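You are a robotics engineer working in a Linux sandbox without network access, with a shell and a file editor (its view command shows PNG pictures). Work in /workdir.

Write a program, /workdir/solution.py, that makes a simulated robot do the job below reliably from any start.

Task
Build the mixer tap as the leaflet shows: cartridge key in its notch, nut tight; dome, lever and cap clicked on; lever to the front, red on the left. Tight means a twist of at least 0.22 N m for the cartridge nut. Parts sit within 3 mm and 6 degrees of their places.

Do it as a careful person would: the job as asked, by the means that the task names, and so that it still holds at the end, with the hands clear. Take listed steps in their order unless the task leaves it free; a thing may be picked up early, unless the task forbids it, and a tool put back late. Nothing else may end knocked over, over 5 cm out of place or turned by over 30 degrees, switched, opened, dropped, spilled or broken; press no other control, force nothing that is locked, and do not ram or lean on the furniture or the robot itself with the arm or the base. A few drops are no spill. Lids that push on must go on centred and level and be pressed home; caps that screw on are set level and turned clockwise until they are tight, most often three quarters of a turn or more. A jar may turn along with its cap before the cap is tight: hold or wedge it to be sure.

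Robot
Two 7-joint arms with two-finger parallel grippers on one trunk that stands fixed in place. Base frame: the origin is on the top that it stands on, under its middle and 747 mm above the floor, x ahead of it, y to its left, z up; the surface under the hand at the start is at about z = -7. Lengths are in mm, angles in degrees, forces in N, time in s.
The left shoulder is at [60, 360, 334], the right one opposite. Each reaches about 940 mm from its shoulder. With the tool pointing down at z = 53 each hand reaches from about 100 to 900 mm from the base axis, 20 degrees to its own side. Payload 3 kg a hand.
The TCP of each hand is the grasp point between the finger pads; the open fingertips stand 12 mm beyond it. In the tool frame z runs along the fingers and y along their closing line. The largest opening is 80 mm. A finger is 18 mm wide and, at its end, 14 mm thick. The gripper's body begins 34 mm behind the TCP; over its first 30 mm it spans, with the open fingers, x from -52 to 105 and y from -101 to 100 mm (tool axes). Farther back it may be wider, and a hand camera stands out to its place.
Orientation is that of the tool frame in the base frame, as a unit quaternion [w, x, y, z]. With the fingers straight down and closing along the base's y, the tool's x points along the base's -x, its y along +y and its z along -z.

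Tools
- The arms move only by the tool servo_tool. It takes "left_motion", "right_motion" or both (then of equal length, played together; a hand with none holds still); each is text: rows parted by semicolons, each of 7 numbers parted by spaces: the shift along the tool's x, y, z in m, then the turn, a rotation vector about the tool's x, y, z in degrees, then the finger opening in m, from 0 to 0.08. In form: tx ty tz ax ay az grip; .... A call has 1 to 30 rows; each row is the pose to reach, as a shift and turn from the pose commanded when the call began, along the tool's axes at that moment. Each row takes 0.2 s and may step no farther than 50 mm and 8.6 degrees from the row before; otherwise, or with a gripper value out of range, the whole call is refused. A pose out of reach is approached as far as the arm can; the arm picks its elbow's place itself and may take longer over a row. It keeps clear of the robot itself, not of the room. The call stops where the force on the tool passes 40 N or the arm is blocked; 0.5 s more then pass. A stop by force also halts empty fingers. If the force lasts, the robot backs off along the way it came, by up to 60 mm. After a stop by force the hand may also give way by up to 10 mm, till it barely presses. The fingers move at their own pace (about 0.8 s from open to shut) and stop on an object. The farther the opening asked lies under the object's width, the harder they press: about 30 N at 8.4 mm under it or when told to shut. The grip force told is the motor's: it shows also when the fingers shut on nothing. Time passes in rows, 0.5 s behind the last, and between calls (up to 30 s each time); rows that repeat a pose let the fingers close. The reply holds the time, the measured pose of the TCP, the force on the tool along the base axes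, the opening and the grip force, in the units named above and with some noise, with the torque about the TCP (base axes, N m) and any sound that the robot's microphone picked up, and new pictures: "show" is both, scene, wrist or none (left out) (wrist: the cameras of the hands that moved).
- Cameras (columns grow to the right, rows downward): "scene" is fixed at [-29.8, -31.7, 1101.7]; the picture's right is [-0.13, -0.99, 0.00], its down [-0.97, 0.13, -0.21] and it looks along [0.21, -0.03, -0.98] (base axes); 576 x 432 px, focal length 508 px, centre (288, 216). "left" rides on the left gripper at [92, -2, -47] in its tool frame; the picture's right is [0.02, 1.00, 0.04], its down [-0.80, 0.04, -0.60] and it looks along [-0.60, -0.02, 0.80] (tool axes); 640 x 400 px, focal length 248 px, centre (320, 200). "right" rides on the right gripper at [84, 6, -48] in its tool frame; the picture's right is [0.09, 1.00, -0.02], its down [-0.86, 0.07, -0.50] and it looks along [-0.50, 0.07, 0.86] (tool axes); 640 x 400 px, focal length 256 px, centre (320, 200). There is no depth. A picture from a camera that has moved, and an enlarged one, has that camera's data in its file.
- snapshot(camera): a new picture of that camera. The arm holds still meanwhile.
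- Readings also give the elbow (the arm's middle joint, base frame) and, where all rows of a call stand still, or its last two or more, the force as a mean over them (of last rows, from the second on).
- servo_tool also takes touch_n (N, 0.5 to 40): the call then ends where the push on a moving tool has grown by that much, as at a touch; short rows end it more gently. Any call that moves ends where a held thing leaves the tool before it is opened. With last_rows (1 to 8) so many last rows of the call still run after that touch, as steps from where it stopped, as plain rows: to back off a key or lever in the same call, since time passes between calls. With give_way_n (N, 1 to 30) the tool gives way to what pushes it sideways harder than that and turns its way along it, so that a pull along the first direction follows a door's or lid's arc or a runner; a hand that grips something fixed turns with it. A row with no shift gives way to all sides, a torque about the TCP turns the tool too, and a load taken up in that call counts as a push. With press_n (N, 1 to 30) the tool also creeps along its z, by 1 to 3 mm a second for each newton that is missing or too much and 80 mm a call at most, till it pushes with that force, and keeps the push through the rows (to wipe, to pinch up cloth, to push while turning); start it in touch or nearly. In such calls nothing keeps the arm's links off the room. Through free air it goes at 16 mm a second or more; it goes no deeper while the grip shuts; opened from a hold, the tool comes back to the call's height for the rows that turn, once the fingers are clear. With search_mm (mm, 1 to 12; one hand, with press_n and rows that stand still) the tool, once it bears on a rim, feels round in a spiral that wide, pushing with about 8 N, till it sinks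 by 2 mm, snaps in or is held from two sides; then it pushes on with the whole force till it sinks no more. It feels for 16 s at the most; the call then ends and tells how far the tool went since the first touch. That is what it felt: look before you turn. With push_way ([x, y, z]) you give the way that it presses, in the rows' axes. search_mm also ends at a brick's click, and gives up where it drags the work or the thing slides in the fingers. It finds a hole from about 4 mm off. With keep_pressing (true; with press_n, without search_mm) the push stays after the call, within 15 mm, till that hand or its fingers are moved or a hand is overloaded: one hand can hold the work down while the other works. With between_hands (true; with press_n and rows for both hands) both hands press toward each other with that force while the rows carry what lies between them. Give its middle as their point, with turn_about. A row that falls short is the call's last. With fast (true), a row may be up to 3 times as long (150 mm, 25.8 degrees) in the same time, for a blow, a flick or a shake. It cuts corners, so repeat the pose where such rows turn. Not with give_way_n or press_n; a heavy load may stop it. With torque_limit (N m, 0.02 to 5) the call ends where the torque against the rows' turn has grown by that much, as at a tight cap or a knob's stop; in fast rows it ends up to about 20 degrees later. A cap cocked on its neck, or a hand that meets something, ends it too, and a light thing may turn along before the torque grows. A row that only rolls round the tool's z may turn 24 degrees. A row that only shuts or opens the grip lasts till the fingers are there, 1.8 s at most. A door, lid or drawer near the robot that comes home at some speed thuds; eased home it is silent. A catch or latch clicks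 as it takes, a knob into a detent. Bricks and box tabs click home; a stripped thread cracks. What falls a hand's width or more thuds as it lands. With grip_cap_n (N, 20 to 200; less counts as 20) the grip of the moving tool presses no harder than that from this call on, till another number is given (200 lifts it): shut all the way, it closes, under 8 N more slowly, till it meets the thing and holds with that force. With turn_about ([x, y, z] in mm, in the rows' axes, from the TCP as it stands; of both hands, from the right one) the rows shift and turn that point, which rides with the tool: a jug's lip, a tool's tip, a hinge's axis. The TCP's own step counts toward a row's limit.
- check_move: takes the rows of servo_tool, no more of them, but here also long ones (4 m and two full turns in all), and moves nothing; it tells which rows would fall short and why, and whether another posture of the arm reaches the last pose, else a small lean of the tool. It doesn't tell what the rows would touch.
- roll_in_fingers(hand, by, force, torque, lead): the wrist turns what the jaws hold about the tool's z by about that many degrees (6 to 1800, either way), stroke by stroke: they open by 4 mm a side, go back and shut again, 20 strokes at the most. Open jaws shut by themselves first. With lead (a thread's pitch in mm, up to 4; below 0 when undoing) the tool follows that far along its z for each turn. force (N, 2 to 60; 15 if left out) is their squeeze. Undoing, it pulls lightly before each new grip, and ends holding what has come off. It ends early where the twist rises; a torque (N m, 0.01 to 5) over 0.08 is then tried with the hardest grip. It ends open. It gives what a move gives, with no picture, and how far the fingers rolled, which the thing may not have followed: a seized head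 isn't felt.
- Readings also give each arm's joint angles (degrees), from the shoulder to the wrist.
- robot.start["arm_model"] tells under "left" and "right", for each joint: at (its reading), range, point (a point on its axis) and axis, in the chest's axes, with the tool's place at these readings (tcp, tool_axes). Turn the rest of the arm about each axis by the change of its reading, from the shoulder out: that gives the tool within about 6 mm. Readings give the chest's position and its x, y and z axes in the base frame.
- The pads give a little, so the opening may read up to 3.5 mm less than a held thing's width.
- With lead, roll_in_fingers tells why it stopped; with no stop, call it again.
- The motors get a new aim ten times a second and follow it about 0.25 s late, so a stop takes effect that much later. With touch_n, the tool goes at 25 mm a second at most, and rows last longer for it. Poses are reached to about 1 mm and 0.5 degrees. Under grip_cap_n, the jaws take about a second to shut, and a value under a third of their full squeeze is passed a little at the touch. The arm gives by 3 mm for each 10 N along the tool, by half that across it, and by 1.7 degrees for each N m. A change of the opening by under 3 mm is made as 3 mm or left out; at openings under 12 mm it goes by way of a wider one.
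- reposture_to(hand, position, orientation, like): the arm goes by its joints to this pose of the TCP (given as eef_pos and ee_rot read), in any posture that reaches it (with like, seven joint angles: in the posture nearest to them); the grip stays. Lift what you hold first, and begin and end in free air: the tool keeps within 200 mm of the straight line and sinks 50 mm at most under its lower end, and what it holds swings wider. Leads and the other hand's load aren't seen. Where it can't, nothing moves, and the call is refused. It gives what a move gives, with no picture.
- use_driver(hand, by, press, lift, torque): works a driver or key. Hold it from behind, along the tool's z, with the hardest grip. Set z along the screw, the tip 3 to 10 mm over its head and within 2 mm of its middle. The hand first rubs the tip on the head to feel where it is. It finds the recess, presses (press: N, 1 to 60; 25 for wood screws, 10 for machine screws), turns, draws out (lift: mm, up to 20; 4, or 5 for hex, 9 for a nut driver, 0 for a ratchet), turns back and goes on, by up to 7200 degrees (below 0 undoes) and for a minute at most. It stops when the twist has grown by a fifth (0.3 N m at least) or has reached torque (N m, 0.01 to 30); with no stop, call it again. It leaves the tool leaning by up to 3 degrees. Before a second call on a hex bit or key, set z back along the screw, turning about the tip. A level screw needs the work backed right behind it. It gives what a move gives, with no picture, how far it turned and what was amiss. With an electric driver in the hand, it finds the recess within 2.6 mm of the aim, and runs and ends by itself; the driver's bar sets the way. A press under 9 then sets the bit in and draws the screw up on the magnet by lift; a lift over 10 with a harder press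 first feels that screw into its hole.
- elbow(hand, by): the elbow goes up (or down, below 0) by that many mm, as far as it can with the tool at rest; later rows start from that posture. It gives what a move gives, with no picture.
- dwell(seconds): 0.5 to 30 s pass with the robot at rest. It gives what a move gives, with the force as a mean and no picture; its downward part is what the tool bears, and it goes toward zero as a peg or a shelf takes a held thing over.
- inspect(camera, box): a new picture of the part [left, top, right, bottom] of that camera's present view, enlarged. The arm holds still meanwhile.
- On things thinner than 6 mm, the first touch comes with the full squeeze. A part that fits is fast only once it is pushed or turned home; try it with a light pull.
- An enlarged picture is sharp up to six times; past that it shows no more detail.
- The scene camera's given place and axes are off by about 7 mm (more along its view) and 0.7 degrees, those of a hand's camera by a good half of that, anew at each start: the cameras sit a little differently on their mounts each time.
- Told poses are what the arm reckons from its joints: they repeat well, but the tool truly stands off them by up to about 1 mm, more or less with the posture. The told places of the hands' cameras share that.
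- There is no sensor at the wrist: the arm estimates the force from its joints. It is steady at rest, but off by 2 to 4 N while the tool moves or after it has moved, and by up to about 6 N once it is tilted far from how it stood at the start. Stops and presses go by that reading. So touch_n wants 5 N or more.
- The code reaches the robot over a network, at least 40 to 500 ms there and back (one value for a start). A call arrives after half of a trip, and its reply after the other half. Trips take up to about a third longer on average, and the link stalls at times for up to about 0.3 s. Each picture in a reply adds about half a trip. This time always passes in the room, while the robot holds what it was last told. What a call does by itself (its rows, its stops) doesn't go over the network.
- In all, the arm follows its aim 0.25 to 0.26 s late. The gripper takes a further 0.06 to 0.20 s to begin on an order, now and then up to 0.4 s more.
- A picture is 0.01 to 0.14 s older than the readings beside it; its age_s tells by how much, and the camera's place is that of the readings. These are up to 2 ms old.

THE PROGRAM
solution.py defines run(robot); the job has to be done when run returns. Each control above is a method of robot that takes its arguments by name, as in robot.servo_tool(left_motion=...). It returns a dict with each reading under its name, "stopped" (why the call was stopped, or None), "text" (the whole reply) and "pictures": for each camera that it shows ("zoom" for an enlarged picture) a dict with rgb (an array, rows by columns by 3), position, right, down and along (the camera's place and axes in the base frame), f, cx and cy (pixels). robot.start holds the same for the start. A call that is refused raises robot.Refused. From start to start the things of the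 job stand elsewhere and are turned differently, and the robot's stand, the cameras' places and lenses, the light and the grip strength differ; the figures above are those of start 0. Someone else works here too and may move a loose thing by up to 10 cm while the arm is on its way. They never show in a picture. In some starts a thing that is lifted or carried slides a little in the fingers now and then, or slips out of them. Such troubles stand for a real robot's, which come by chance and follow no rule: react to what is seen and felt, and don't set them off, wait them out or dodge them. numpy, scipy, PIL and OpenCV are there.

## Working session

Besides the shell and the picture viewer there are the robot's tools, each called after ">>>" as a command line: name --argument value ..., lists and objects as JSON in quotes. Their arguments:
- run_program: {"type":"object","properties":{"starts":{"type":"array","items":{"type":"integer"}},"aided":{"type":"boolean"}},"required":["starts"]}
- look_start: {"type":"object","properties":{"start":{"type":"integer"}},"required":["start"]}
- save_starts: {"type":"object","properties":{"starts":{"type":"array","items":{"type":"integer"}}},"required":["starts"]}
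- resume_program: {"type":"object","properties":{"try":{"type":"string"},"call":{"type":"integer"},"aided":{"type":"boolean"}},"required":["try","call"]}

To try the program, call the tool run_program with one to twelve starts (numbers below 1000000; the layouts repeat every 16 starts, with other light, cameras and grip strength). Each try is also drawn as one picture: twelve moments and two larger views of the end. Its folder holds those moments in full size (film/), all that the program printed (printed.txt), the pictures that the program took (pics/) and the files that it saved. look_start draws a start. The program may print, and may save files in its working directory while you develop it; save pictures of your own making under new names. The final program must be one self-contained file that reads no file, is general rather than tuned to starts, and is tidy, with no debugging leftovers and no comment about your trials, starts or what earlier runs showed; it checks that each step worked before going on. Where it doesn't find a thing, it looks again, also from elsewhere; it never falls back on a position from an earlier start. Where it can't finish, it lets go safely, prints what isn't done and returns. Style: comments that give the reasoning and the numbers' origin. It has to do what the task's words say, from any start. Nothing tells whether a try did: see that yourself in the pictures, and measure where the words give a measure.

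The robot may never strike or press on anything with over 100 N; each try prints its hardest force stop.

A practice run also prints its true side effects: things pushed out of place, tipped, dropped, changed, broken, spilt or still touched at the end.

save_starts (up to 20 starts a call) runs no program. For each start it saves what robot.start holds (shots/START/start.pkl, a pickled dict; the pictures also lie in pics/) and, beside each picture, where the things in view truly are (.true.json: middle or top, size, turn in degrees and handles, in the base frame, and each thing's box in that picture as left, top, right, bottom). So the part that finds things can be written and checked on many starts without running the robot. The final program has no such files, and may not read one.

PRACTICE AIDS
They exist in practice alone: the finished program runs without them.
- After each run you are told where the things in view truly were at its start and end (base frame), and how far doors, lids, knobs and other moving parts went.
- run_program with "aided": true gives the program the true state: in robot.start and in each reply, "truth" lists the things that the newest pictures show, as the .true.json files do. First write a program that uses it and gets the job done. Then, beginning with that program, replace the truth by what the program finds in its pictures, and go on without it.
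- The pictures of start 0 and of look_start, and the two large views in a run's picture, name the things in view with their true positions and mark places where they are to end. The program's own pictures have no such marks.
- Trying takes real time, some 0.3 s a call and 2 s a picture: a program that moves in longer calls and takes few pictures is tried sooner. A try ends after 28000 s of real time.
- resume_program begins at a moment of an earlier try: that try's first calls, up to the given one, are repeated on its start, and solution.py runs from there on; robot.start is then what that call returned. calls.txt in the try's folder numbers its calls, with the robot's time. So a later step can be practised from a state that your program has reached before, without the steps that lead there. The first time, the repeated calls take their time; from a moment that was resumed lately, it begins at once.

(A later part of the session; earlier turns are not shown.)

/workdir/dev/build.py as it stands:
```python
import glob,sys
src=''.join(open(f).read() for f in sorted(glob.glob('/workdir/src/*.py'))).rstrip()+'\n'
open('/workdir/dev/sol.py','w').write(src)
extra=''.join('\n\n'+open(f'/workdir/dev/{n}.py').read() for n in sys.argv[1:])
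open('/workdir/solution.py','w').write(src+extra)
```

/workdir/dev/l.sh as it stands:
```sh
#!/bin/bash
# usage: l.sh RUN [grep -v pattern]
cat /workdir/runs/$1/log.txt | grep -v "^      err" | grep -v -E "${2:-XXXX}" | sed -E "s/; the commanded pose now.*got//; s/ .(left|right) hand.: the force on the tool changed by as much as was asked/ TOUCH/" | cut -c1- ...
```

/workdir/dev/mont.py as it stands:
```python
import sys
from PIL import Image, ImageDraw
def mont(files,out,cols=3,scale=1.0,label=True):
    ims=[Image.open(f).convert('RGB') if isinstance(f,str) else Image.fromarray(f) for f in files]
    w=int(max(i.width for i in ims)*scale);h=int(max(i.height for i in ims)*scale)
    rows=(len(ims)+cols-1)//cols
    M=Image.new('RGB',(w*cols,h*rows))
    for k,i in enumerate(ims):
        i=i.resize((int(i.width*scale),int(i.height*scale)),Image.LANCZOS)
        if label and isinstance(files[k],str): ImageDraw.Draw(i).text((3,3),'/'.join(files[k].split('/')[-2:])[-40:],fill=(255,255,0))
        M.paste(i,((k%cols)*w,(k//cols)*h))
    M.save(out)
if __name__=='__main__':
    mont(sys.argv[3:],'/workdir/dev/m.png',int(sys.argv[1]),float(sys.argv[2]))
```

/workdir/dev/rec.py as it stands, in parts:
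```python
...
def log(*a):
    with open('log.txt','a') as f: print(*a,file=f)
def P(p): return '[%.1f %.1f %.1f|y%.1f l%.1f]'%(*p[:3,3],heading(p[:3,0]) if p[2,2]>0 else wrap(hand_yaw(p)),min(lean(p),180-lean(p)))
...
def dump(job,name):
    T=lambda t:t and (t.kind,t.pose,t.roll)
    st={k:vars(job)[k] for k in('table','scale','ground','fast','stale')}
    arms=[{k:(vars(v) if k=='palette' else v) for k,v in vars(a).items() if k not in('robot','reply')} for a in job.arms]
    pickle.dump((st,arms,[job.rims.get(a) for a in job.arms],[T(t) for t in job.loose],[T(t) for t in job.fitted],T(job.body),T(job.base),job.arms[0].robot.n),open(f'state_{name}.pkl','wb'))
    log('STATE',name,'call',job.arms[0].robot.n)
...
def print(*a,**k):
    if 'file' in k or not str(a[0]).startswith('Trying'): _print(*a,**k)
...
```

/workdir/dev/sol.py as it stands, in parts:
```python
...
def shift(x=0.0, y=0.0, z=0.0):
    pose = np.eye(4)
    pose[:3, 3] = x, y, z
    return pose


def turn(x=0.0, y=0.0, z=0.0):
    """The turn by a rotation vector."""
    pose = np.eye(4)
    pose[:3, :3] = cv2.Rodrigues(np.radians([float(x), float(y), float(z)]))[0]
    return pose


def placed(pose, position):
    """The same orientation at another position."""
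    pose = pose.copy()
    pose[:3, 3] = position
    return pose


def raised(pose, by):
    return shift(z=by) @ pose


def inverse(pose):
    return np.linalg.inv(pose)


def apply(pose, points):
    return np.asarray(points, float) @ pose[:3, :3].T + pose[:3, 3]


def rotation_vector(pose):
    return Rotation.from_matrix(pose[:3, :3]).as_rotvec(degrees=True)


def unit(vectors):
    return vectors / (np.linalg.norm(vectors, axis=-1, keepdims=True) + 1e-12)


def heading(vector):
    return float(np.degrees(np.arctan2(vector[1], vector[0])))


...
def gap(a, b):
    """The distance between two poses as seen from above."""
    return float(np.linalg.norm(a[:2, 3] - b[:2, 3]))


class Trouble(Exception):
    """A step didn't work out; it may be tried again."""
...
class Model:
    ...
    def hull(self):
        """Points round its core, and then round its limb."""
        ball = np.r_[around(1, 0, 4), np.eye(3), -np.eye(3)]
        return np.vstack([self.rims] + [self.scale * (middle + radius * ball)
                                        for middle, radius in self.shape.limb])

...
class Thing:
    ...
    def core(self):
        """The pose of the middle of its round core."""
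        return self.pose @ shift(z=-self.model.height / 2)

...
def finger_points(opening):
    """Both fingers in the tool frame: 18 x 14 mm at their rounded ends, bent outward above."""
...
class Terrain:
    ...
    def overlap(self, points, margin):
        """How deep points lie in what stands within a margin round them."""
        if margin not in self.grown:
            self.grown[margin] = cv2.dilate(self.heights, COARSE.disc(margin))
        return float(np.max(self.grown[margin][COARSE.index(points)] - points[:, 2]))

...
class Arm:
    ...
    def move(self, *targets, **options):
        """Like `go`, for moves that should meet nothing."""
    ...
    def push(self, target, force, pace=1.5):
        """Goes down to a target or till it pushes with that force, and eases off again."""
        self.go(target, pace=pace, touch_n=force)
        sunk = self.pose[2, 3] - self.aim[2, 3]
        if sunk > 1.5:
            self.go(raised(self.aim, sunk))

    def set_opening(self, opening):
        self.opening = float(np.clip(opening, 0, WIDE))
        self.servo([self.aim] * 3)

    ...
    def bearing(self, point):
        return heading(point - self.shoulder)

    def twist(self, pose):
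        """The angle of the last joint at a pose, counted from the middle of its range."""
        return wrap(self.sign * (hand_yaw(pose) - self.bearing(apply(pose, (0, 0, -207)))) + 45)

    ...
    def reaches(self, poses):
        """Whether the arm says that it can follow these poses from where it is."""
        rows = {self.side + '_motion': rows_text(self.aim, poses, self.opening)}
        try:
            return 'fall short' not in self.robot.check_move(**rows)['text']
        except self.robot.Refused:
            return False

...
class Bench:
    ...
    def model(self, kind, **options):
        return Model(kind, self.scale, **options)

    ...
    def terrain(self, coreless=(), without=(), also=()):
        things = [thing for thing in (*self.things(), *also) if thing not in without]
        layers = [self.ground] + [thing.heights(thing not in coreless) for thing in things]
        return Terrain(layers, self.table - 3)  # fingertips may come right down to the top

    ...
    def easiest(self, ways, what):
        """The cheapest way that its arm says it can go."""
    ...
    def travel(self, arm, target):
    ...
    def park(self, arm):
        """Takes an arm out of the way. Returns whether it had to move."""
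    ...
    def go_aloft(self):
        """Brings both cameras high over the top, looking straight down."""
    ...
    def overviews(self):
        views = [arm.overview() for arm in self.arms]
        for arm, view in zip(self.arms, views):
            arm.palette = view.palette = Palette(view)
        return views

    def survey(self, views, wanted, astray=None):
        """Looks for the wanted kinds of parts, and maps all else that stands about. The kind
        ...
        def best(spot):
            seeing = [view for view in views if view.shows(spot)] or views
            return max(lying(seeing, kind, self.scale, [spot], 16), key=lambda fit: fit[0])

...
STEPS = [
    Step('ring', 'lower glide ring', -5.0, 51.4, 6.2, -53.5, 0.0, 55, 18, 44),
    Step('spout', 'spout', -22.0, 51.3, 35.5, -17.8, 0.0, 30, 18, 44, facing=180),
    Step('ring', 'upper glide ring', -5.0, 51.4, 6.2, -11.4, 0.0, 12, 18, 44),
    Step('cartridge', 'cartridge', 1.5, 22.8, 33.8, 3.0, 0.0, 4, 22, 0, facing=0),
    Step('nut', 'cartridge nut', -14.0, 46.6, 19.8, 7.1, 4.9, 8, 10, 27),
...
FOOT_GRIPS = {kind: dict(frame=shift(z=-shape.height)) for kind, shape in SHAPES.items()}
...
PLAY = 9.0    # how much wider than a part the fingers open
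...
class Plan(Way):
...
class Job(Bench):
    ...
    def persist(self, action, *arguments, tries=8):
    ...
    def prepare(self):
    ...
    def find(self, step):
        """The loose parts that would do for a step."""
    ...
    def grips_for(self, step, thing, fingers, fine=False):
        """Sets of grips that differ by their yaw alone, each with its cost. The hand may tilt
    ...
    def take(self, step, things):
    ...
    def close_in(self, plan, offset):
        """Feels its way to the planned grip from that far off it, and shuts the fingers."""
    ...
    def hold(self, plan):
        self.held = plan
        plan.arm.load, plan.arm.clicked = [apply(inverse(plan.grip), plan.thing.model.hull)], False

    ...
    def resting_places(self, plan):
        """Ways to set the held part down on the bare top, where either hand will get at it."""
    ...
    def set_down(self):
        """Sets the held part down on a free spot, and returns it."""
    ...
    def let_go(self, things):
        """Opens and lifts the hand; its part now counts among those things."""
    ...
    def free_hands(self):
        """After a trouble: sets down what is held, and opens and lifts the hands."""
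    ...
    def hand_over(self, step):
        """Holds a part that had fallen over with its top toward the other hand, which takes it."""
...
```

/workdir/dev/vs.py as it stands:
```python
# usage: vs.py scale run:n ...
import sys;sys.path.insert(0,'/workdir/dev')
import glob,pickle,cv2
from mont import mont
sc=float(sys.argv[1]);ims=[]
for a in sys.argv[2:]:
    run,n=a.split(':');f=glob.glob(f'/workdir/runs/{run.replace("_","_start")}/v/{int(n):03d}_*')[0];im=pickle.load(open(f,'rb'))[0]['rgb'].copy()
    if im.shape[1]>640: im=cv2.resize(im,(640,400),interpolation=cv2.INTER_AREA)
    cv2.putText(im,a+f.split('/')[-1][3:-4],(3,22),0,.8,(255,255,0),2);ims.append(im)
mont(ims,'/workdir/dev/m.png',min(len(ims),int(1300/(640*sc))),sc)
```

>>> resume_program --try "044_start23" --call 297

```text
start 23: the program ran to its end; ended at 576 s after 87 calls; force stops 0; side effects: tap handle on the floor; tap cartridge was dropped, not set down; tap handle was dropped, not set down; tap spout was dropped, not set down; tap nut was dropped, not set down; picture: runs/053_start23/film.png
truly, at the start (base frame, mm): glide ring middle [257.0, 355.0, 16.0], turned -76.0 degrees; swivel spout middle [442.0, 228.0, 18.0], turned -23.0 degrees; glide ring middle [273.0, 284.0, 16.0], turned -84.0 degrees; mixer cartridge middle [116.0, 13.0, 26.0], turned -77.0 degrees; heat stop ring middle [292.0, 216.0, 17.0], turned -76.0 degrees; cartridge nut middle [428.0, -11.0, 3.0], turned 63.0 degrees; dome cover middle [370.0, -434.0, 8.0], turned -116.0 degrees; mixer lever middle [187.0, -68.0, 11.0], turned 165.0 degrees; red and blue index cap middle [222.0, -253.0, 1.0], turned -120.0 degrees; leaflet middle [622.0, -27.0, 127.0], turned -89.0 degrees; tap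 parts board middle [320.0, 297.0, 11.0], turned -76.0 degrees; tap grease carton middle [707.0, 555.0, 13.0], turned -136.0 degrees
truly, at the end (base frame, mm): glide ring middle [257.0, 355.0, 16.0], turned -76.0 degrees; swivel spout middle [409.0, -216.0, 18.0], turned -1.0 degrees; glide ring middle [273.0, 284.0, 16.0], turned -84.0 degrees; mixer cartridge middle [268.0, -342.0, 26.0], turned -44.0 degrees; heat stop ring middle [292.0, 216.0, 17.0], turned -76.0 degrees; cartridge nut middle [255.0, -199.0, 3.0], turned 55.0 degrees; dome cover middle [300.0, -428.0, 8.0], turned -114.0 degrees; mixer lever middle [-816.0, 126.0, -728.0], turned -71.0 degrees; red and blue index cap middle [94.0, -281.0, 3.0], turned 160.0 degrees
done 1
```

```bash
cd /workdir && W=150 dev/l.sh 053_start23 "check_move" | grep -B3 -A18 -m1 "view.*measure";  W=170 dev/l.sh 053_start23 "^ #|   view|FIND|LYING" | tail
```

```text
 #340 s l 1  [439.7,252.7,330.8] w13.5 F[1,0,1] T[0.03,0.14,0.18] q[3,-27,12,146,6,61,-2] 
 #341 s r 1  [446.9,-12.7,370.0] w18.9 F[0,-1,-1] T[0.18,0.01,0.16] q[17,-1,27,112,-6,78,39] 
 #342 s l 12  [412.4,136.7,330.4] w79.8 F[-2,-3,1] T[0.36,-0.04,0.54] q[18,-6,-16,148,80,96,-53] 
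   view 4 measure
 #344 s l 4  [412.6,129.5,327.7] w79.8 F[0,-2,0] T[0.15,0.18,0.46] q[19,-8,-16,154,90,93,-85] 
 #345 s l 17 {'touch_n': 8} [394.1,50.9,327.1] w79.8 F[1,-2,2] T[0.41,0.2,0.23] q[25,-8,-8,154,102,86,-86] 
   view 5 measure
OVER left -50 rel [0.0 0.0 -8.7|y0.0 l10.0] giver [79.0 -6.7 3.3|y89.7 l78.4] [np.float64(0.67), np.float64(0.82)]
 #347 s l 3  [394.2,51.1,327.0] w60.0 F[1,-2,1] T[0.39,0.2,0.23] q[25,-8,-8,154,102,86,-86] 
 #348 s l 5 {'touch_n': 8} [389.1,31.2,326.7] w60.0 F[-2,-2,4] T[0.67,0.11,0.56] q[27,-8,-6,154,106,84,-86] 
 #349 s l 14 {'touch_n': 8} [379.1,-8.3,327.1] w60.0 F[-2,-1,1] T[0.46,0.28,0.45] q[30,-7,-3,152,111,81,-86] 
 #350 s l 3  [379.0,-8.3,327.1] w51.0 F[-2,-1,1] T[0.5,0.26,0.45] q[30,-7,-3,152,111,81,-86] 
 #351 s r 3  [447.0,-12.8,369.9] w27.9 F[0,-1,1] T[0.15,0.07,0.16] q[17,-1,27,112,-6,78,39] 
 #352 s r 8  [450.0,0.7,439.0] w27.9 F[-2,-1,-2] T[0.21,-0.11,0.2] q[18,0,27,101,-7,88,39] 
 #353 s l 20  [422.6,178.8,328.2] w51.0 F[0,-4,-1] T[0.03,0.05,0.4] q[13,-6,-19,152,83,98,-83] 
 #354 s l 12  [439.2,253.2,330.8] w51.0 F[-1,0,-2] T[-0.02,-0.15,-0.04] q[-5,-28,19,146,10,62,-6] 
 #355 s r 5  [447.0,-13.1,369.8] w27.9 F[-1,0,-1] T[0.06,-0.01,0.19] q[18,-1,27,112,-6,78,39] 
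 #357 s r 10  [420.2,-212.0,377.5] w27.9 F[0,1,1] T[0.11,-0.05,0.09] q[10,-26,13,136,0,76,31] 
 #358 s r 9  [419.8,-470.5,385.8] w27.9 F[1,1,3] T[0.06,0.15,0.16] q[-7,-31,-7,140,-8,74,21] 
 #359 s r 8  [381.6,-646.4,393.3] w27.9 F[3,0,-1] T[0.17,0.24,0.12] q[-18,-23,-20,132,-11,72,18] 
 #360 s r 8  [199.5,-735.3,399.8] w27.9 F[1,-1,1] T[0.26,0.14,0.08] q[-33,-34,-31,136,-17,74,16] 
 #361 reposture_to r 1 {'hand': 'right', 'position': [199.92979842075292, -735.0137861660405, 399.94713131981706], 'orientation': [3.957798649180799e-
TROUBLE None
LOCATE spout v3 [185.8 -126.3 26.7|y-18.8 l89.0] -> [183.1 -123.7 22.2|y-18.1 l89.7] 0 True
PLAN right 165 [258.7 -145.4 14.5|y5.7 l36.5] rel [78.9 -2.1 3.0|y90.0 l78.3] ASIDE
OVER left -50 rel [0.0 0.0 -8.7|y0.0 l10.0] giver [79.0 -6.7 3.3|y89.7 l78.4] [np.float64(0.67), np.float64(0.82)]
HOLD spout v6 [ 0.4 -0.1  0.1] [ 0.1 -0.   1.1] 0.88 w 51.0
SETDOWN spout [410.7 -164.5 34.8|y-90.3 l12.4]
```

```bash
cd /workdir; cat > dev/x7.py <<'E'
def only(job,tolls):
    old=Job.grips_for
    job.grips_for=lambda *a,**k:((0,g) for t,g in old(job,*a,**k) if t in tolls)
def topple(job,st):
    only(job,(55,))
    try: job.take(st,[t for t in job.loose if t.kind==st.kind])
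    finally: del job.grips_for
    p=job.held;arm=p.arm;fake=replace(p,grip=raised(p.grip@turn(y=-72),8))
    over,end=job.easiest(job.resting_places(fake),'table').poses
    job.travel(arm,raised(over,40));arm.push(placed(end,(*end[:2,3],job.table+(20 if st.kind=='cartridge' else 13))),6,pace=3)
    job.let_go(job.loose);p.thing.roll=90
def sidedrop(job,st):
    only(job,(0,15))
    try: job.take(st,[t for t in job.loose if t.kind==st.kind])
    finally: del job.grips_for
    p=job.held;arm=p.arm;ways=list(job.resting_places(p))
    for w in ways:
        part=w.poses[1]@inverse(p.grip)
        w.cost+=.3*max(abs(arm.twist(w.poses[1]))-50,0)+max(part[0,3]-380,0)+.5*max(330-gap(part,shift(*arm.shoulder)),0)+60*abs(np.sin(np.radians(heading(part[:3,0])-arm.bearing(part[:3,3]))))
    over,end=job.easiest(ways,'table').poses;part=end@inverse(p.grip)
    job.travel(arm,raised(over,100));terr=job.terrain();pts=np.vstack([arm.hand,*arm.load]);axis=unit(part[:3,0]*(1,1,0));best=None
    for sg in (1,-1):
        poses=[placed(turn(*axis*a*sg)@end,end[:3,3]) for a in np.linspace(0,80,10)]
        poses=[raised(q,max(terr.overlap(apply(q,pts),10)+10,20)) for q in poses]
        if arm.reaches(poses) and (best is None or poses[-1][2,3]<best[-1][2,3]): best=poses
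    if best is None: raise Trouble('noswing')
    arm.move(*best);arm.set_opening(80);job.held=None;arm.load=[];log('DROP',st.kind,P(best[-1]))
    arm.move(*[raised(q,40) for q in best[::-1]]);p.thing.pose=part;job.loose.append(p.thing)
def invert(job,st):
    only(job,(0,15))
    try: job.take(st,[t for t in job.loose if t.kind==st.kind])
    finally: del job.grips_for
    p=job.held;giver=p.arm;m=p.thing.model;flip=shift(z=-m.height)@turn(180);real=p.grip
    if p.step.by_limb: raise Trouble('limb')
    job.held=replace(p,thing=Thing(m,p.thing.pose@flip,180),grip=inverse(flip)@real)
    def take_over(step,arm):
        thing=Thing(job.model(st.kind,fallen=True),giver.pose@inverse(real),180);foot=replace(st,**FOOT_GRIPS[st.kind])
        tree=cKDTree(np.vstack([apply(real,np.vstack([giver.hand,finger_points(giver.width),finger_points(giver.width+9)])),m.hull[len(m.rims):]]))
        fingers=finger_points(job.scale*st.width+PLAY);gs=[g for t,g in job.grips_for(foot,Thing(m,flip,180),fingers) if t==0][0]
        roll=lambda g:abs(rotation_vector(inverse(arm.aim)@thing.pose@g)[2])
        g=min((g for g in gs.values() if roll(g)<130),key=lambda g:.02*roll(g)-min(tree.query(apply(g,fingers))[0].min(),12))
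        arm.move(thing.pose@shift(z=-140)@g,pace=10);arm.move(thing.pose@shift(z=-60)@g,pace=5,touch_n=8)
        plan=Plan(0,arm,[],foot,thing,g,None);job.close_in(plan,-40*thing.pose[:3,2]);giver.load=[];job.hold(plan)
    job.take_over=take_over
    try: job.hand_over(st)
    finally:
        del job.take_over
        if job.held.arm is giver: job.held=p
    job.set_down()
def run(robot):
    job=Job(robot);job.prepare();dump(job,'p');odd=int(abs(robot.start['left_eef_pos'][0])*10)%2
    for f,k in ([(invert,8),(topple,3),(invert,6),(invert,1)] if odd else [(topple,8),(topple,3),(sidedrop,7),(invert,4)]):
        try: f(job,STEPS[k]);log('MADE',f.__name__,k)
        except job.troubles as e: job.free_hands()
    job.go_aloft();dump(job,'o');print('odd',odd)
    for t in job.loose:
        if t.roll: log('IS',t.kind,t.roll,t.core[:3,3].round())
    job.survey(job.overviews(),[s.kind for s in STEPS])
    for k in ((8,3,6,1) if odd else (8,3,7,4)):
        def one(st): job.take(st,job.find(st));job.set_down()
        try: job.stale=True;job.persist(one,STEPS[k],tries=2);print('done',k,end=' ')
        except job.troubles as t: print('TROUBLE',t)
    for a in job.arms: job.park(a)
E
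python3 dev/build.py rec x7 guard
```

```text
(no output)
```

>>> run_program --starts '[20,23,25,29]' --aided true

```text
start 20: the program ran to its end; ended at 1232 s after 722 calls; force stops 0; side effects: none; picture: runs/054_start20/film.png
truly, at the start (base frame, mm): glide ring middle [254.0, 324.0, 19.0], turned 95.0 degrees; swivel spout middle [189.0, 147.0, 22.0], turned 10.0 degrees; glide ring middle [264.0, 256.0, 19.0], turned 96.0 degrees; mixer cartridge middle [208.0, -196.0, 30.0], turned 70.0 degrees; heat stop ring middle [275.0, 192.0, 20.0], turned 99.0 degrees; cartridge nut middle [273.0, -11.0, 8.0], turned -143.0 degrees; dome cover middle [382.0, -224.0, 13.0], turned -60.0 degrees; mixer lever middle [323.0, -89.0, 16.0], turned -7.0 degrees; red and blue index cap middle [250.0, 54.0, 6.0], turned -109.0 degrees; leaflet middle [636.0, 32.0, 132.0], turned -68.0 degrees; tap grease carton middle [571.0, 615.0, 20.0], turned -129.0 degrees; tap parts board middle [312.0, 265.0, 15.0], turned -81.0 degrees
truly, at the end (base frame, mm): 
odd 0
done 8 done 3 done 7 done 4

start 23: the program ran to its end; ended at 1184 s after 748 calls; force stops 2, the hardest at 45 N; side effects: none; picture: runs/054_start23/film.png
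truly, at the start (base frame, mm): glide ring middle [257.0, 355.0, 16.0], turned -76.0 degrees; swivel spout middle [442.0, 228.0, 18.0], turned -23.0 degrees; glide ring middle [273.0, 284.0, 16.0], turned -84.0 degrees; mixer cartridge middle [116.0, 13.0, 26.0], turned -77.0 degrees; heat stop ring middle [292.0, 216.0, 17.0], turned -76.0 degrees; cartridge nut middle [428.0, -11.0, 3.0], turned 63.0 degrees; dome cover middle [370.0, -434.0, 8.0], turned -116.0 degrees; mixer lever middle [187.0, -68.0, 11.0], turned 165.0 degrees; red and blue index cap middle [222.0, -253.0, 1.0], turned -120.0 degrees; leaflet middle [622.0, -27.0, 127.0], turned -89.0 degrees; tap parts board middle [320.0, 297.0, 11.0], turned -76.0 degrees; tap grease carton middle [707.0, 555.0, 13.0], turned -136.0 degrees
truly, at the end (base frame, mm): glide ring middle [257.0, 355.0, 16.0], turned -76.0 degrees; swivel spout middle [373.0, -398.0, 14.0], turned 135.0 degrees; glide ring middle [273.0, 284.0, 16.0], turned -84.0 degrees; mixer cartridge middle [276.0, -245.0, 13.0], turned 106.0 degrees; heat stop ring middle [292.0, 216.0, 17.0], turned -76.0 degrees; cartridge nut middle [428.0, -11.0, 3.0], turned 63.0 degrees; dome cover middle [414.0, -358.0, 48.0], turned -120.0 degrees; mixer lever middle [187.0, -68.0, 11.0], turned 165.0 degrees; red and blue index cap middle [410.0, -201.0, 1.0], turned 117.0 degrees
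odd 1
done 8 TROUBLE no hand gets at the cartridge
done 6 TROUBLE the spout is not where it was seen

start 25: the program ran to its end; ended at 1469 s after 872 calls; force stops 0; side effects: tap spout was dropped, not set down; picture: runs/054_start25/film.png
truly, at the start (base frame, mm): glide ring middle [311.0, 337.0, 17.0], turned -74.0 degrees; swivel spout middle [405.0, 185.0, 24.0], turned -34.0 degrees; glide ring middle [311.0, 271.0, 17.0], turned -110.0 degrees; mixer cartridge middle [235.0, 119.0, 28.0], turned 119.0 degrees; heat stop ring middle [311.0, 208.0, 18.0], turned -77.0 degrees; cartridge nut middle [339.0, -212.0, 5.0], turned 29.0 degrees; dome cover middle [150.0, 51.0, 10.0], turned 44.0 degrees; mixer lever middle [256.0, -197.0, 13.0], turned -167.0 degrees; red and blue index cap middle [157.0, -239.0, 3.0], turned 32.0 degrees; leaflet middle [602.0, -3.0, 129.0], turned -97.0 degrees; tap grease carton middle [697.0, 441.0, 15.0], turned -161.0 degrees; tap parts board middle [355.0, 271.0, 12.0], turned -90.0 degrees
truly, at the end (base frame, mm): glide ring middle [311.0, 337.0, 17.0], turned -74.0 degrees; swivel spout middle [495.0, -10.0, 15.0], turned 6.0 degrees; glide ring middle [311.0, 271.0, 17.0], turned -110.0 degrees; mixer cartridge middle [411.0, -442.0, 28.0], turned 178.0 degrees; heat stop ring middle [311.0, 208.0, 18.0], turned -77.0 degrees; cartridge nut middle [339.0, -212.0, 5.0], turned 29.0 degrees; dome cover middle [450.0, -320.0, 10.0], turned -42.0 degrees; mixer lever middle [256.0, -197.0, 13.0], turned -167.0 degrees; red and blue index cap middle [411.0, -120.0, 3.0], turned -105.0 degrees
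odd 1
done 8 done 3 done 6 TROUBLE no hand gets at the spout

start 29: the program ran to its end; ended at 1002 s after 620 calls; force stops 0; side effects: none; picture: runs/054_start29/film.png
truly, at the start (base frame, mm): glide ring middle [247.0, 386.0, 14.0], turned 84.0 degrees; swivel spout middle [339.0, 334.0, 31.0], turned 178.0 degrees; glide ring middle [258.0, 313.0, 14.0], turned 103.0 degrees; mixer cartridge middle [352.0, -22.0, 24.0], turned 125.0 degrees; heat stop ring middle [268.0, 242.0, 15.0], turned -178.0 degrees; cartridge nut middle [243.0, 80.0, 2.0], turned -33.0 degrees; dome cover middle [269.0, -45.0, 7.0], turned 103.0 degrees; mixer lever middle [341.0, -252.0, 9.0], turned -129.0 degrees; red and blue index cap middle [180.0, -130.0, -1.0], turned -117.0 degrees; leaflet middle [533.0, 120.0, 126.0], turned -100.0 degrees; tap parts board middle [302.0, 320.0, 9.0], turned -82.0 degrees; tap grease carton middle [652.0, 616.0, 14.0], turned -74.0 degrees
truly, at the end (base frame, mm): glide ring middle [247.0, 386.0, 14.0], turned 84.0 degrees; swivel spout middle [196.0, -121.0, 12.0], turned 90.0 degrees; glide ring middle [258.0, 313.0, 14.0], turned 103.0 degrees; mixer cartridge middle [451.0, 438.0, 24.0], turned 127.0 degrees; heat stop ring middle [268.0, 242.0, 15.0], turned -178.0 degrees; cartridge nut middle [243.0, 80.0, 2.0], turned -33.0 degrees; dome cover middle [254.0, -121.0, 45.0], turned 34.0 degrees; mixer lever middle [341.0, -252.0, 9.0], turned -129.0 degrees; red and blue index cap middle [491.0, -240.0, -1.0], turned -45.0 degrees
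odd 1
done 8 done 3 done 6 TROUBLE no hand gets at the spout
```

```bash
cd /workdir && for s in 20 23 25 29; do echo == $s; W=140 dev/l.sh 054_start$s "^ #|   view|FIND|LYING.*, .*\] \[|TAP|HOLD" | sed 's/np.float64//g' | awk '/^STATE o/{f=1} f||/^MADE|^TROUBLE/' ; done | grep -v "^LOCATE.*True" | cut -c1-130
```

```text
== 20
MADE topple 8
MADE topple 3
TROUBLE the left hand was held up (out of reach)
MADE invert 4
STATE o call 277
IS cap 90 [ 286. -372.   11.]
IS cartridge 90 [ 464. -386.   20.]
IS nut 180 [ 450. -120.   16.]
LYING cap [24] [ 286. -367.] {0: 0.29, 90: 0.67, 180: 0.24}
LYING cap [25] [ 285. -369.] {0: 0.27, 90: 0.68, 180: 0.26}
LYING cap [26] [ 285. -367.] {0: 0.0, 90: 0.0, 180: 0.0}
LOCATE cap v26 [283.8 -372.5 7.6|y162.8 l87.6] -> [283.8 -372.5 7.6|y162.8 l87.6] 0 LOST
TROUBLE the red and blue cap is not where it was seen
LYING cap [29] [ 335. -340.] {0: 0.29, 90: 0.69, 180: 0.3}
PLAN right 116 [341.8 -333.3 16.9|y44.7 l20.4] rel [-0.0 6.6 -16.1|y90.0 l70.0] ASIDE
OVER left -54 rel [0.0 0.0 4.9|y134.8 l0.0] giver [-0.5 9.5 -18.1|y97.5 l67.3] [(0.69), (0.64)]
SETDOWN cap [490.1 440.3 12.2|y-135.2 l0.3]
LYING cartridge [36] [ 540. -572.] {0: 0.13, 90: 0.24}
LYING cartridge [37] [ 470. -381.] {0: 0.14, 90: 0.7}
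PLAN right 85 [472.9 -386.5 19.9|y-58.3 l20.2] rel [-0.0 2.3 -20.8|y90.0 l70.0] ASIDE
OVER left -63 rel [0.0 0.0 13.4|y139.1 l0.0] giver [-0.6 3.9 -20.4|y93.9 l70.3] [(0.52), (0.61)]
REFUSED table 6
SETDOWN cartridge [329.8 -360.3 33.1|y135.0 l0.1]
LYING lever [43] [ 296. -192.] {0: 0.66, 90: 0.18, -90: 0.1, 180: 0.19}
PLAN left 0 [295.5 -191.2 17.3|y-125.6 l0.5] rel [0.0 0.0 -8.8|y25.6 l0.0] 
SETDOWN lever [250.0 -120.1 26.1|y180.0 l0.0]
LYING nut [47] [ 451. -121.] {0: 0.36, 180: 0.65}
PLAN right 60 [449.9 -119.9 16.9|y24.4 l0.2] rel [0.0 0.0 -15.5|y-159.4 l0.0] ASIDE
OVER left -73 rel [0.0 0.0 -1.2|y89.9 l0.0] giver [-0.3 1.0 -17.1|y-159.4 l0.7] [(0.75), (0.84)]
SETDOWN nut [450.5 -121.1 17.1|y-135.0 l0.2]
== 23
MADE invert 8
MADE topple 3
MADE invert 6
MADE invert 1
STATE o call 320
IS cap 180 [ 410. -200.    1.]
IS cartridge 90 [ 261. -248.   16.]
IS dome 180 [490. 440.   8.]
IS spout 180 [ 410. -360.   16.]
LYING cap [24] [ 415. -202.] {0: 0.56, 90: 0.61, 180: 0.71}
LYING cap [24] [ 398. -169.] {0: 0.03, 90: 0.05, 180: 0.05}
LYING cap [26] [ 414. -199.] {0: 0.61, 90: 0.53, 180: 0.96}
PLAN right 60 [410.8 -200.3 14.2|y-0.1 l1.1] rel [0.0 -0.0 -19.4|y75.2 l0.0] ASIDE
OVER left -64 rel [0.0 0.0 4.6|y-19.8 l0.0] giver [0.7 0.9 -21.2|y75.4 l2.2] [(0.6), (0.62)]
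SETDOWN cap [410.3 -200.7 7.6|y0.0 l0.3]
TROUBLE no hand gets at the cartridge
LYING cartridge [33] [ 340. -445.] {0: 0.21, 90: 0.04}
TROUBLE no hand gets at the cartridge
LYING dome [36] [492. 440.] {0: 0.29, 180: 0.5}
PLAN left 60 [491.2 440.3 14.0|y44.9 l0.2] rel [0.0 0.0 -19.7|y0.2 l0.0] ASIDE
OVER right -74 rel [0.0 0.0 -7.3|y125.1 l0.0] giver [-1.1 0.8 -19.4|y0.3 l0.4] [(0.64), (0.77)]
SETDOWN dome [409.9 -360.4 62.1|y-135.0 l0.2]
LYING spout [43] [ 395. -378.] {0: 0.19, 90: 0.11, -90: 0.09, 180: 0.17}
LYING spout [43] [ 335. -438.] {0: 0.06, 90: 0.11, -90: 0.13, 180: 0.03}
LYING spout [44] [348. 367.] {0: 0.15, 90: 0.11, -90: 0.14, 180: 0.15}
LOCATE spout v44 [347.8 366.7 62.5|y-75.6 l2.0] -> [347.8 366.7 62.5|y-75.6 l2.0] 0.18 LOST
TROUBLE the spout is not where it was seen
LYING spout [50] [ 395. -378.] {0: 0.2, 90: 0.1, -90: 0.11, 180: 0.16}
LYING spout [50] [ 335. -438.] {0: 0.06, 90: 0.12, -90: 0.13, 180: 0.03}
LYING spout [51] [349. 367.] {0: 0.17, 90: 0.18, -90: 0.16, 180: 0.15}
LOCATE spout v51 [348.3 366.4 56.2|y-75.4 l1.3] -> [348.3 366.4 56.2|y-75.4 l1.3] 0.18 LOST
TROUBLE the spout is not where it was seen
== 25
MADE invert 8
MADE topple 3
MADE invert 6
MADE invert 1
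STATE o call 317
IS cap 180 [ 450. -360.    4.]
IS cartridge 90 [ 311. -417.   17.]
IS dome 180 [491. 440.  10.]
IS spout 180 [ 370. -320.   18.]
LYING cap [24] [518. 440.] {0: 0.15, 90: 0.59, 180: 0.18}
LYING cap [26] [ 449. -359.] {0: 0.69, 90: 0.5, 180: 0.92}
PLAN right 60 [450.1 -359.2 16.5|y-37.1 l1.1] rel [0.0 -0.0 -19.3|y-112.8 l0.0] ASIDE
OVER left -64 rel [0.0 0.0 4.7|y152.6 l0.0] giver [-1.4 -0.2 -20.1|y-113.2 l2.5] [(0.69), (0.62)]
SETDOWN cap [410.0 -120.6 9.7|y180.0 l0.1]
LYING cartridge [31] [ 570. -478.] {0: 0.26, 90: 0.22}
LYING cartridge [32] [ 312. -416.] {0: 0.2, 90: 0.76}
REFUSED cartridge 1
LYING cartridge [33] [ 311. -417.] {0: 0.16, 90: 0.74}
REFUSED cartridge 1
LYING cartridge [34] [ 311. -417.] {0: 0.18, 90: 0.74}
REFUSED cartridge 1
LYING cartridge [35] [ 311. -417.] {0: 0.2, 90: 0.73}
REFUSED cartridge 1
TROUBLE no steady way to take the cartridge
LYING cartridge [37] [ 315. -420.] {0: 0.35, 90: 0.62}
LYING cartridge [37] [ 570. -472.] {0: 0.26, 90: 0.25}
LYING cartridge [38] [ 313. -416.] {0: 0.23, 90: 0.75}
PLAN left 141 [303.8 -407.7 16.6|y129.1 l20.0] rel [0.0 2.0 -28.2|y90.0 l70.0] ASIDE
OVER right -71 rel [0.0 0.0 13.5|y-56.7 l0.0] giver [-0.2 3.8 -27.9|y88.5 l65.3] [(0.49), (0.71)]
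SETDOWN cartridge [410.2 -440.5 30.4|y45.0 l0.2]
LYING dome [42] [498. 448.] {0: 0.26, 180: 0.36}
LYING dome [43] [ 418. -460.] {0: 0.09, 180: 0.04}
LYING dome [42] [481. 428.] {0: 0.25, 180: 0.36}
LYING dome [44] [491. 439.] {0: 0.22, 180: 0.51}
PLAN left 60 [490.7 440.1 16.2|y37.9 l0.2] rel [0.0 0.0 -19.6|y-67.9 l0.0] ASIDE
OVER right -58 rel [0.0 0.0 -5.9|y46.2 l10.0] giver [-0.4 0.4 -20.5|y-67.8 l0.5] [(0.61), (0.77)]
SETDOWN dome [449.8 -319.9 23.1|y-45.0 l0.2]
LYING spout [49] [ 578. -472.] {0: 0.22, 90: 0.41, -90: 0.32, 180: 0.19}
LYING spout [50] [ 371. -321.] {0: 0.38, 90: 0.09, -90: 0.08, 180: 0.6}
PLAN right 72 [371.0 -320.6 26.7|y0.6 l10.4] rel [0.0 0.0 -25.1|y0.0 l0.0] ASIDE
TROUBLE the left hand was held up (stopped in row 6 (right hand): the held thing left the tool)
LYING spout [52] [ 410. -445.] {0: 0.04, 90: 0.05, -90: 0.05, 180: 0.02}
LYING spout [52] [ 572. -475.] {0: 0.25, 90: 0.23, -90: 0.26, 180: 0.18}
LYING spout [54] [ 420. -458.] {0: 0.02, 90: 0.04, -90: 0.03, 180: 0.02}
LYING spout [54] [ 568. -468.] {0: 0.13, 90: 0.28, -90: 0.18, 180: 0.11}
LYING spout [56] [ 578. -472.] {0: 0.24, 90: 0.41, -90: 0.33, 180: 0.19}
LYING spout [56] [  70. -600.] {0: 0.23, 90: 0.41, -90: 0.64, 180: 0.16}
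TROUBLE no hand gets at the spout
== 29
TROUBLE the red and blue cap is not between the fingers
MADE topple 3
MADE invert 6
MADE invert 1
STATE o call 321
IS cartridge 90 [ 294. -430.    5.]
IS dome 180 [ 450. -400.    6.]
IS spout 180 [ 250. -120.   14.]
LYING cap [24] [ 492. -282.] {0: 0.59, 90: 0.53, 180: 0.67}
LYING cap [25] [ 472. -398.] {0: 0.35, 90: 0.56, 180: 0.39}
LYING cap [25] [368. 172.] {0: 0.25, 90: 0.45, 180: 0.25}
LYING cap [24] [ 497. -289.] {0: 0.6, 90: 0.53, 180: 0.62}
LYING cap [26] [ 492. -281.] {0: 0.89, 90: 0.29, 180: 0.86}
LYING cap [27] [ 490. -281.] {0: 0.83, 90: 0.31, 180: 0.82}
PLAN right 0 [489.3 -281.3 10.6|y13.1 l0.6] rel [0.0 0.0 4.8|y-79.7 l0.0] 
SETDOWN cap [490.7 -240.0 5.5|y134.9 l0.2]
LYING cartridge [30] [ 292. -430.] {0: 0.31, 90: 0.7}
LYING cartridge [29] [625. 640.] {0: 0.05, 90: 0.17}
LYING cartridge [29] [638. 575.] {0: 0.08, 90: 0.14}
LYING cartridge [30] [ 462. -408.] {0: 0.17, 90: 0.12}
LYING cartridge [31] [ 293. -430.] {0: 0.14, 90: 0.56}
PLAN right 109 [294.9 -436.5 12.8|y-82.7 l40.9] rel [-0.0 2.1 -21.3|y90.0 l50.0] ASIDE
OVER left -72 rel [0.0 0.0 13.4|y-149.2 l0.0] giver [0.3 4.1 -21.4|y89.7 l49.3] [(0.55), (0.59)]
SETDOWN cartridge [450.4 439.6 26.2|y134.9 l0.2]
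LYING dome [35] [630. 632.] {0: 0.04, 180: 0.04}
LYING dome [36] [ 446. -398.] {0: 0.34, 180: 0.49}
LYING dome [37] [ 451. -401.] {0: 0.16, 180: 0.52}
PLAN right 64 [449.7 -399.4 12.2|y13.1 l0.2] rel [0.0 0.0 -19.5|y16.6 l0.0] ASIDE
OVER left -74 rel [0.0 0.0 -6.8|y-110.3 l0.0] giver [-1.4 0.8 -19.6|y16.6 l0.5] [(0.67), (0.75)]
SETDOWN dome [250.3 -120.7 58.8|y45.0 l0.2]
LYING spout [41] [460. 460.] {0: 0.01, 90: 0.03, -90: 0.04, 180: 0.04}
TROUBLE no hand gets at the spout
LYING spout [43] [622. 630.] {0: 0.05, 90: 0.04, -90: 0.08, 180: 0.03}
LYING spout [43] [462. 458.] {0: 0.01, 90: 0.03, -90: 0.03, 180: 0.02}
TROUBLE no hand gets at the spout
```

```bash
cd /workdir && python3 dev/vs.py 0.66 054_20:25 054_23:26 054_29:26 054_23:32 054_25:52 054_25:54 054_25:55 054_25:56 054_25:44; W=150 dev/l.sh 054_start25 | grep -B9 -A1 "held thing left" | head -12;  W=220 dev/l.sh 054_start25 | grep -B1 "^REFUSED cartridge" | head -5; W=200 dev/l.sh 054_start23 "   view"| grep -B14 -m1 "no hand gets"
```

```text
 #791 s r 5  [370.9,-320.1,46.9] w49.3 F[0,-1,-2] T[-0.15,0.12,0.13] q[-4,8,10,163,-1,19,6] 
 #792 check_move r 24   every row is in reach
 #793 s r 10  [400.1,-246.5,144.8] w48.8 F[0,0,-2] T[-0.09,0.05,0.08] q[2,-6,16,156,5,40,3] 
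 #794 s r 8  [410.5,-130.8,256.5] w48.8 F[0,0,-2] T[-0.07,-0.09,0.04] q[6,-13,25,143,14,58,13] 
 #795 s r 8  [381.4,-4.2,354.7] w48.8 F[0,-1,-1] T[0.18,0.02,0.35] q[8,-20,34,134,23,58,55] 
 #796 reposture_to r 1 {'hand': 'right', 'position': [381.0362148856236, -4.3097290817092775, 354.65693935791586], 'orientation': [-0.0273817803867101
 #797 s r 1  [381.0,-4.3,355.0] w48.8 F[0,0,-1] T[-0.03,0.06,0.31] q[34,-16,10,134,13,56,62] 
 #798 check_move l 24   every row is in reach
 #799 s l 8  [269.1,690.6,394.2] w13.7 F[-2,-1,0] T[-0.07,-0.12,0.05] q[-31,-33,-22,139,-13,72,14] heard: thud | stopped in row 6 (right hand): the he
TROUBLE the left hand was held up (stopped in row 6 (right hand): the held thing left the tool)
 #800 s r 3  [381.0,-4.0,355.0] w0.0 F[0,-1,0] T[0.12,0.02,0.28] q[34,-16,10,135,13,56,62] 
 #476 check_move l 21   every row is in reach
REFUSED cartridge 1
--
 #509 check_move l 21   every row is in reach
REFUSED cartridge 1
 #460 check_move l 25   left hand would fall short: row 22, 23, 24, 25 (row 22: the arm would meet the other arm; short by 39.0 mm and 1.0 degrees; no clear posture reaches the last pose from here; it
 #461 check_move l 25   left hand would fall short: row 22, 23, 24, 25 (row 22: the arm would meet the other arm; short by 38.0 mm and 1.0 degrees; no clear posture reaches the last pose from here; it
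 #462 check_move l 25   left hand would fall short: row 22, 23, 24, 25 (row 22: the arm would meet the other arm; short by 34.0 mm and 5.0 degrees; no clear posture reaches the last pose from here; it
 #463 check_move l 25   left hand would fall short: row 22, 23, 24, 25 (row 22: the arm would meet the other arm; short by 34.0 mm and 5.0 degrees; no clear posture reaches the last pose from here; it
 #464 check_move l 25   left hand would fall short: row 22, 23, 24, 25 (row 22: the arm would meet the other arm; short by 33.0 mm and 1.0 degrees; no clear posture reaches the last pose from here; it
 #465 check_move l 25   left hand would fall short: row 22, 23, 24, 25 (row 22: the arm would meet the other arm; short by 32.0 mm and 1.0 degrees; no clear posture reaches the last pose from here; it
 #466 check_move l 25   left hand would fall short: row 22, 23, 24, 25 (row 22: the arm would meet the other arm; short by 31.0 mm and 5.0 degrees; no clear posture reaches the last pose from here; it
 #467 check_move l 25   left hand would fall short: row 22, 23, 24, 25 (row 22: the arm would meet the other arm; short by 31.0 mm and 5.0 degrees; no clear posture reaches the last pose from here; it
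 #468 check_move l 25   left hand would fall short: row 22, 23, 24, 25 (row 22: the arm would meet the other arm; short by 28.0 mm and 1.0 degrees; no clear posture reaches the last pose from here; it
 #469 check_move l 25   left hand would fall short: row 22, 23, 24, 25 (row 22: the arm would meet the other arm; short by 27.0 mm and 1.0 degrees; no clear posture reaches the last pose from here; it
 #470 check_move l 25   left hand would fall short: row 22, 23, 24, 25 (row 22: the arm would meet the other arm; short by 41.0 mm and 7.0 degrees; no clear posture reaches the last pose from here; it
 #471 check_move l 25   left hand would fall short: row 22, 23, 24, 25 (row 22: the arm would meet the other arm; short by 41.0 mm and 7.0 degrees; no clear posture reaches the last pose from here; it
 #472 check_move l 25   left hand would fall short: row 22, 23, 24, 25 (row 22: the arm would meet the other arm; short by 39.0 mm and 1.0 degrees; no clear posture reaches the last pose from here; it
 #473 check_move l 25   left hand would fall short: row 22, 23, 24, 25 (row 22: the arm would meet the other arm; short by 38.0 mm and 1.0 degrees; no clear posture reaches the last pose from here; it
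TROUBLE no hand gets at the cartridge
```

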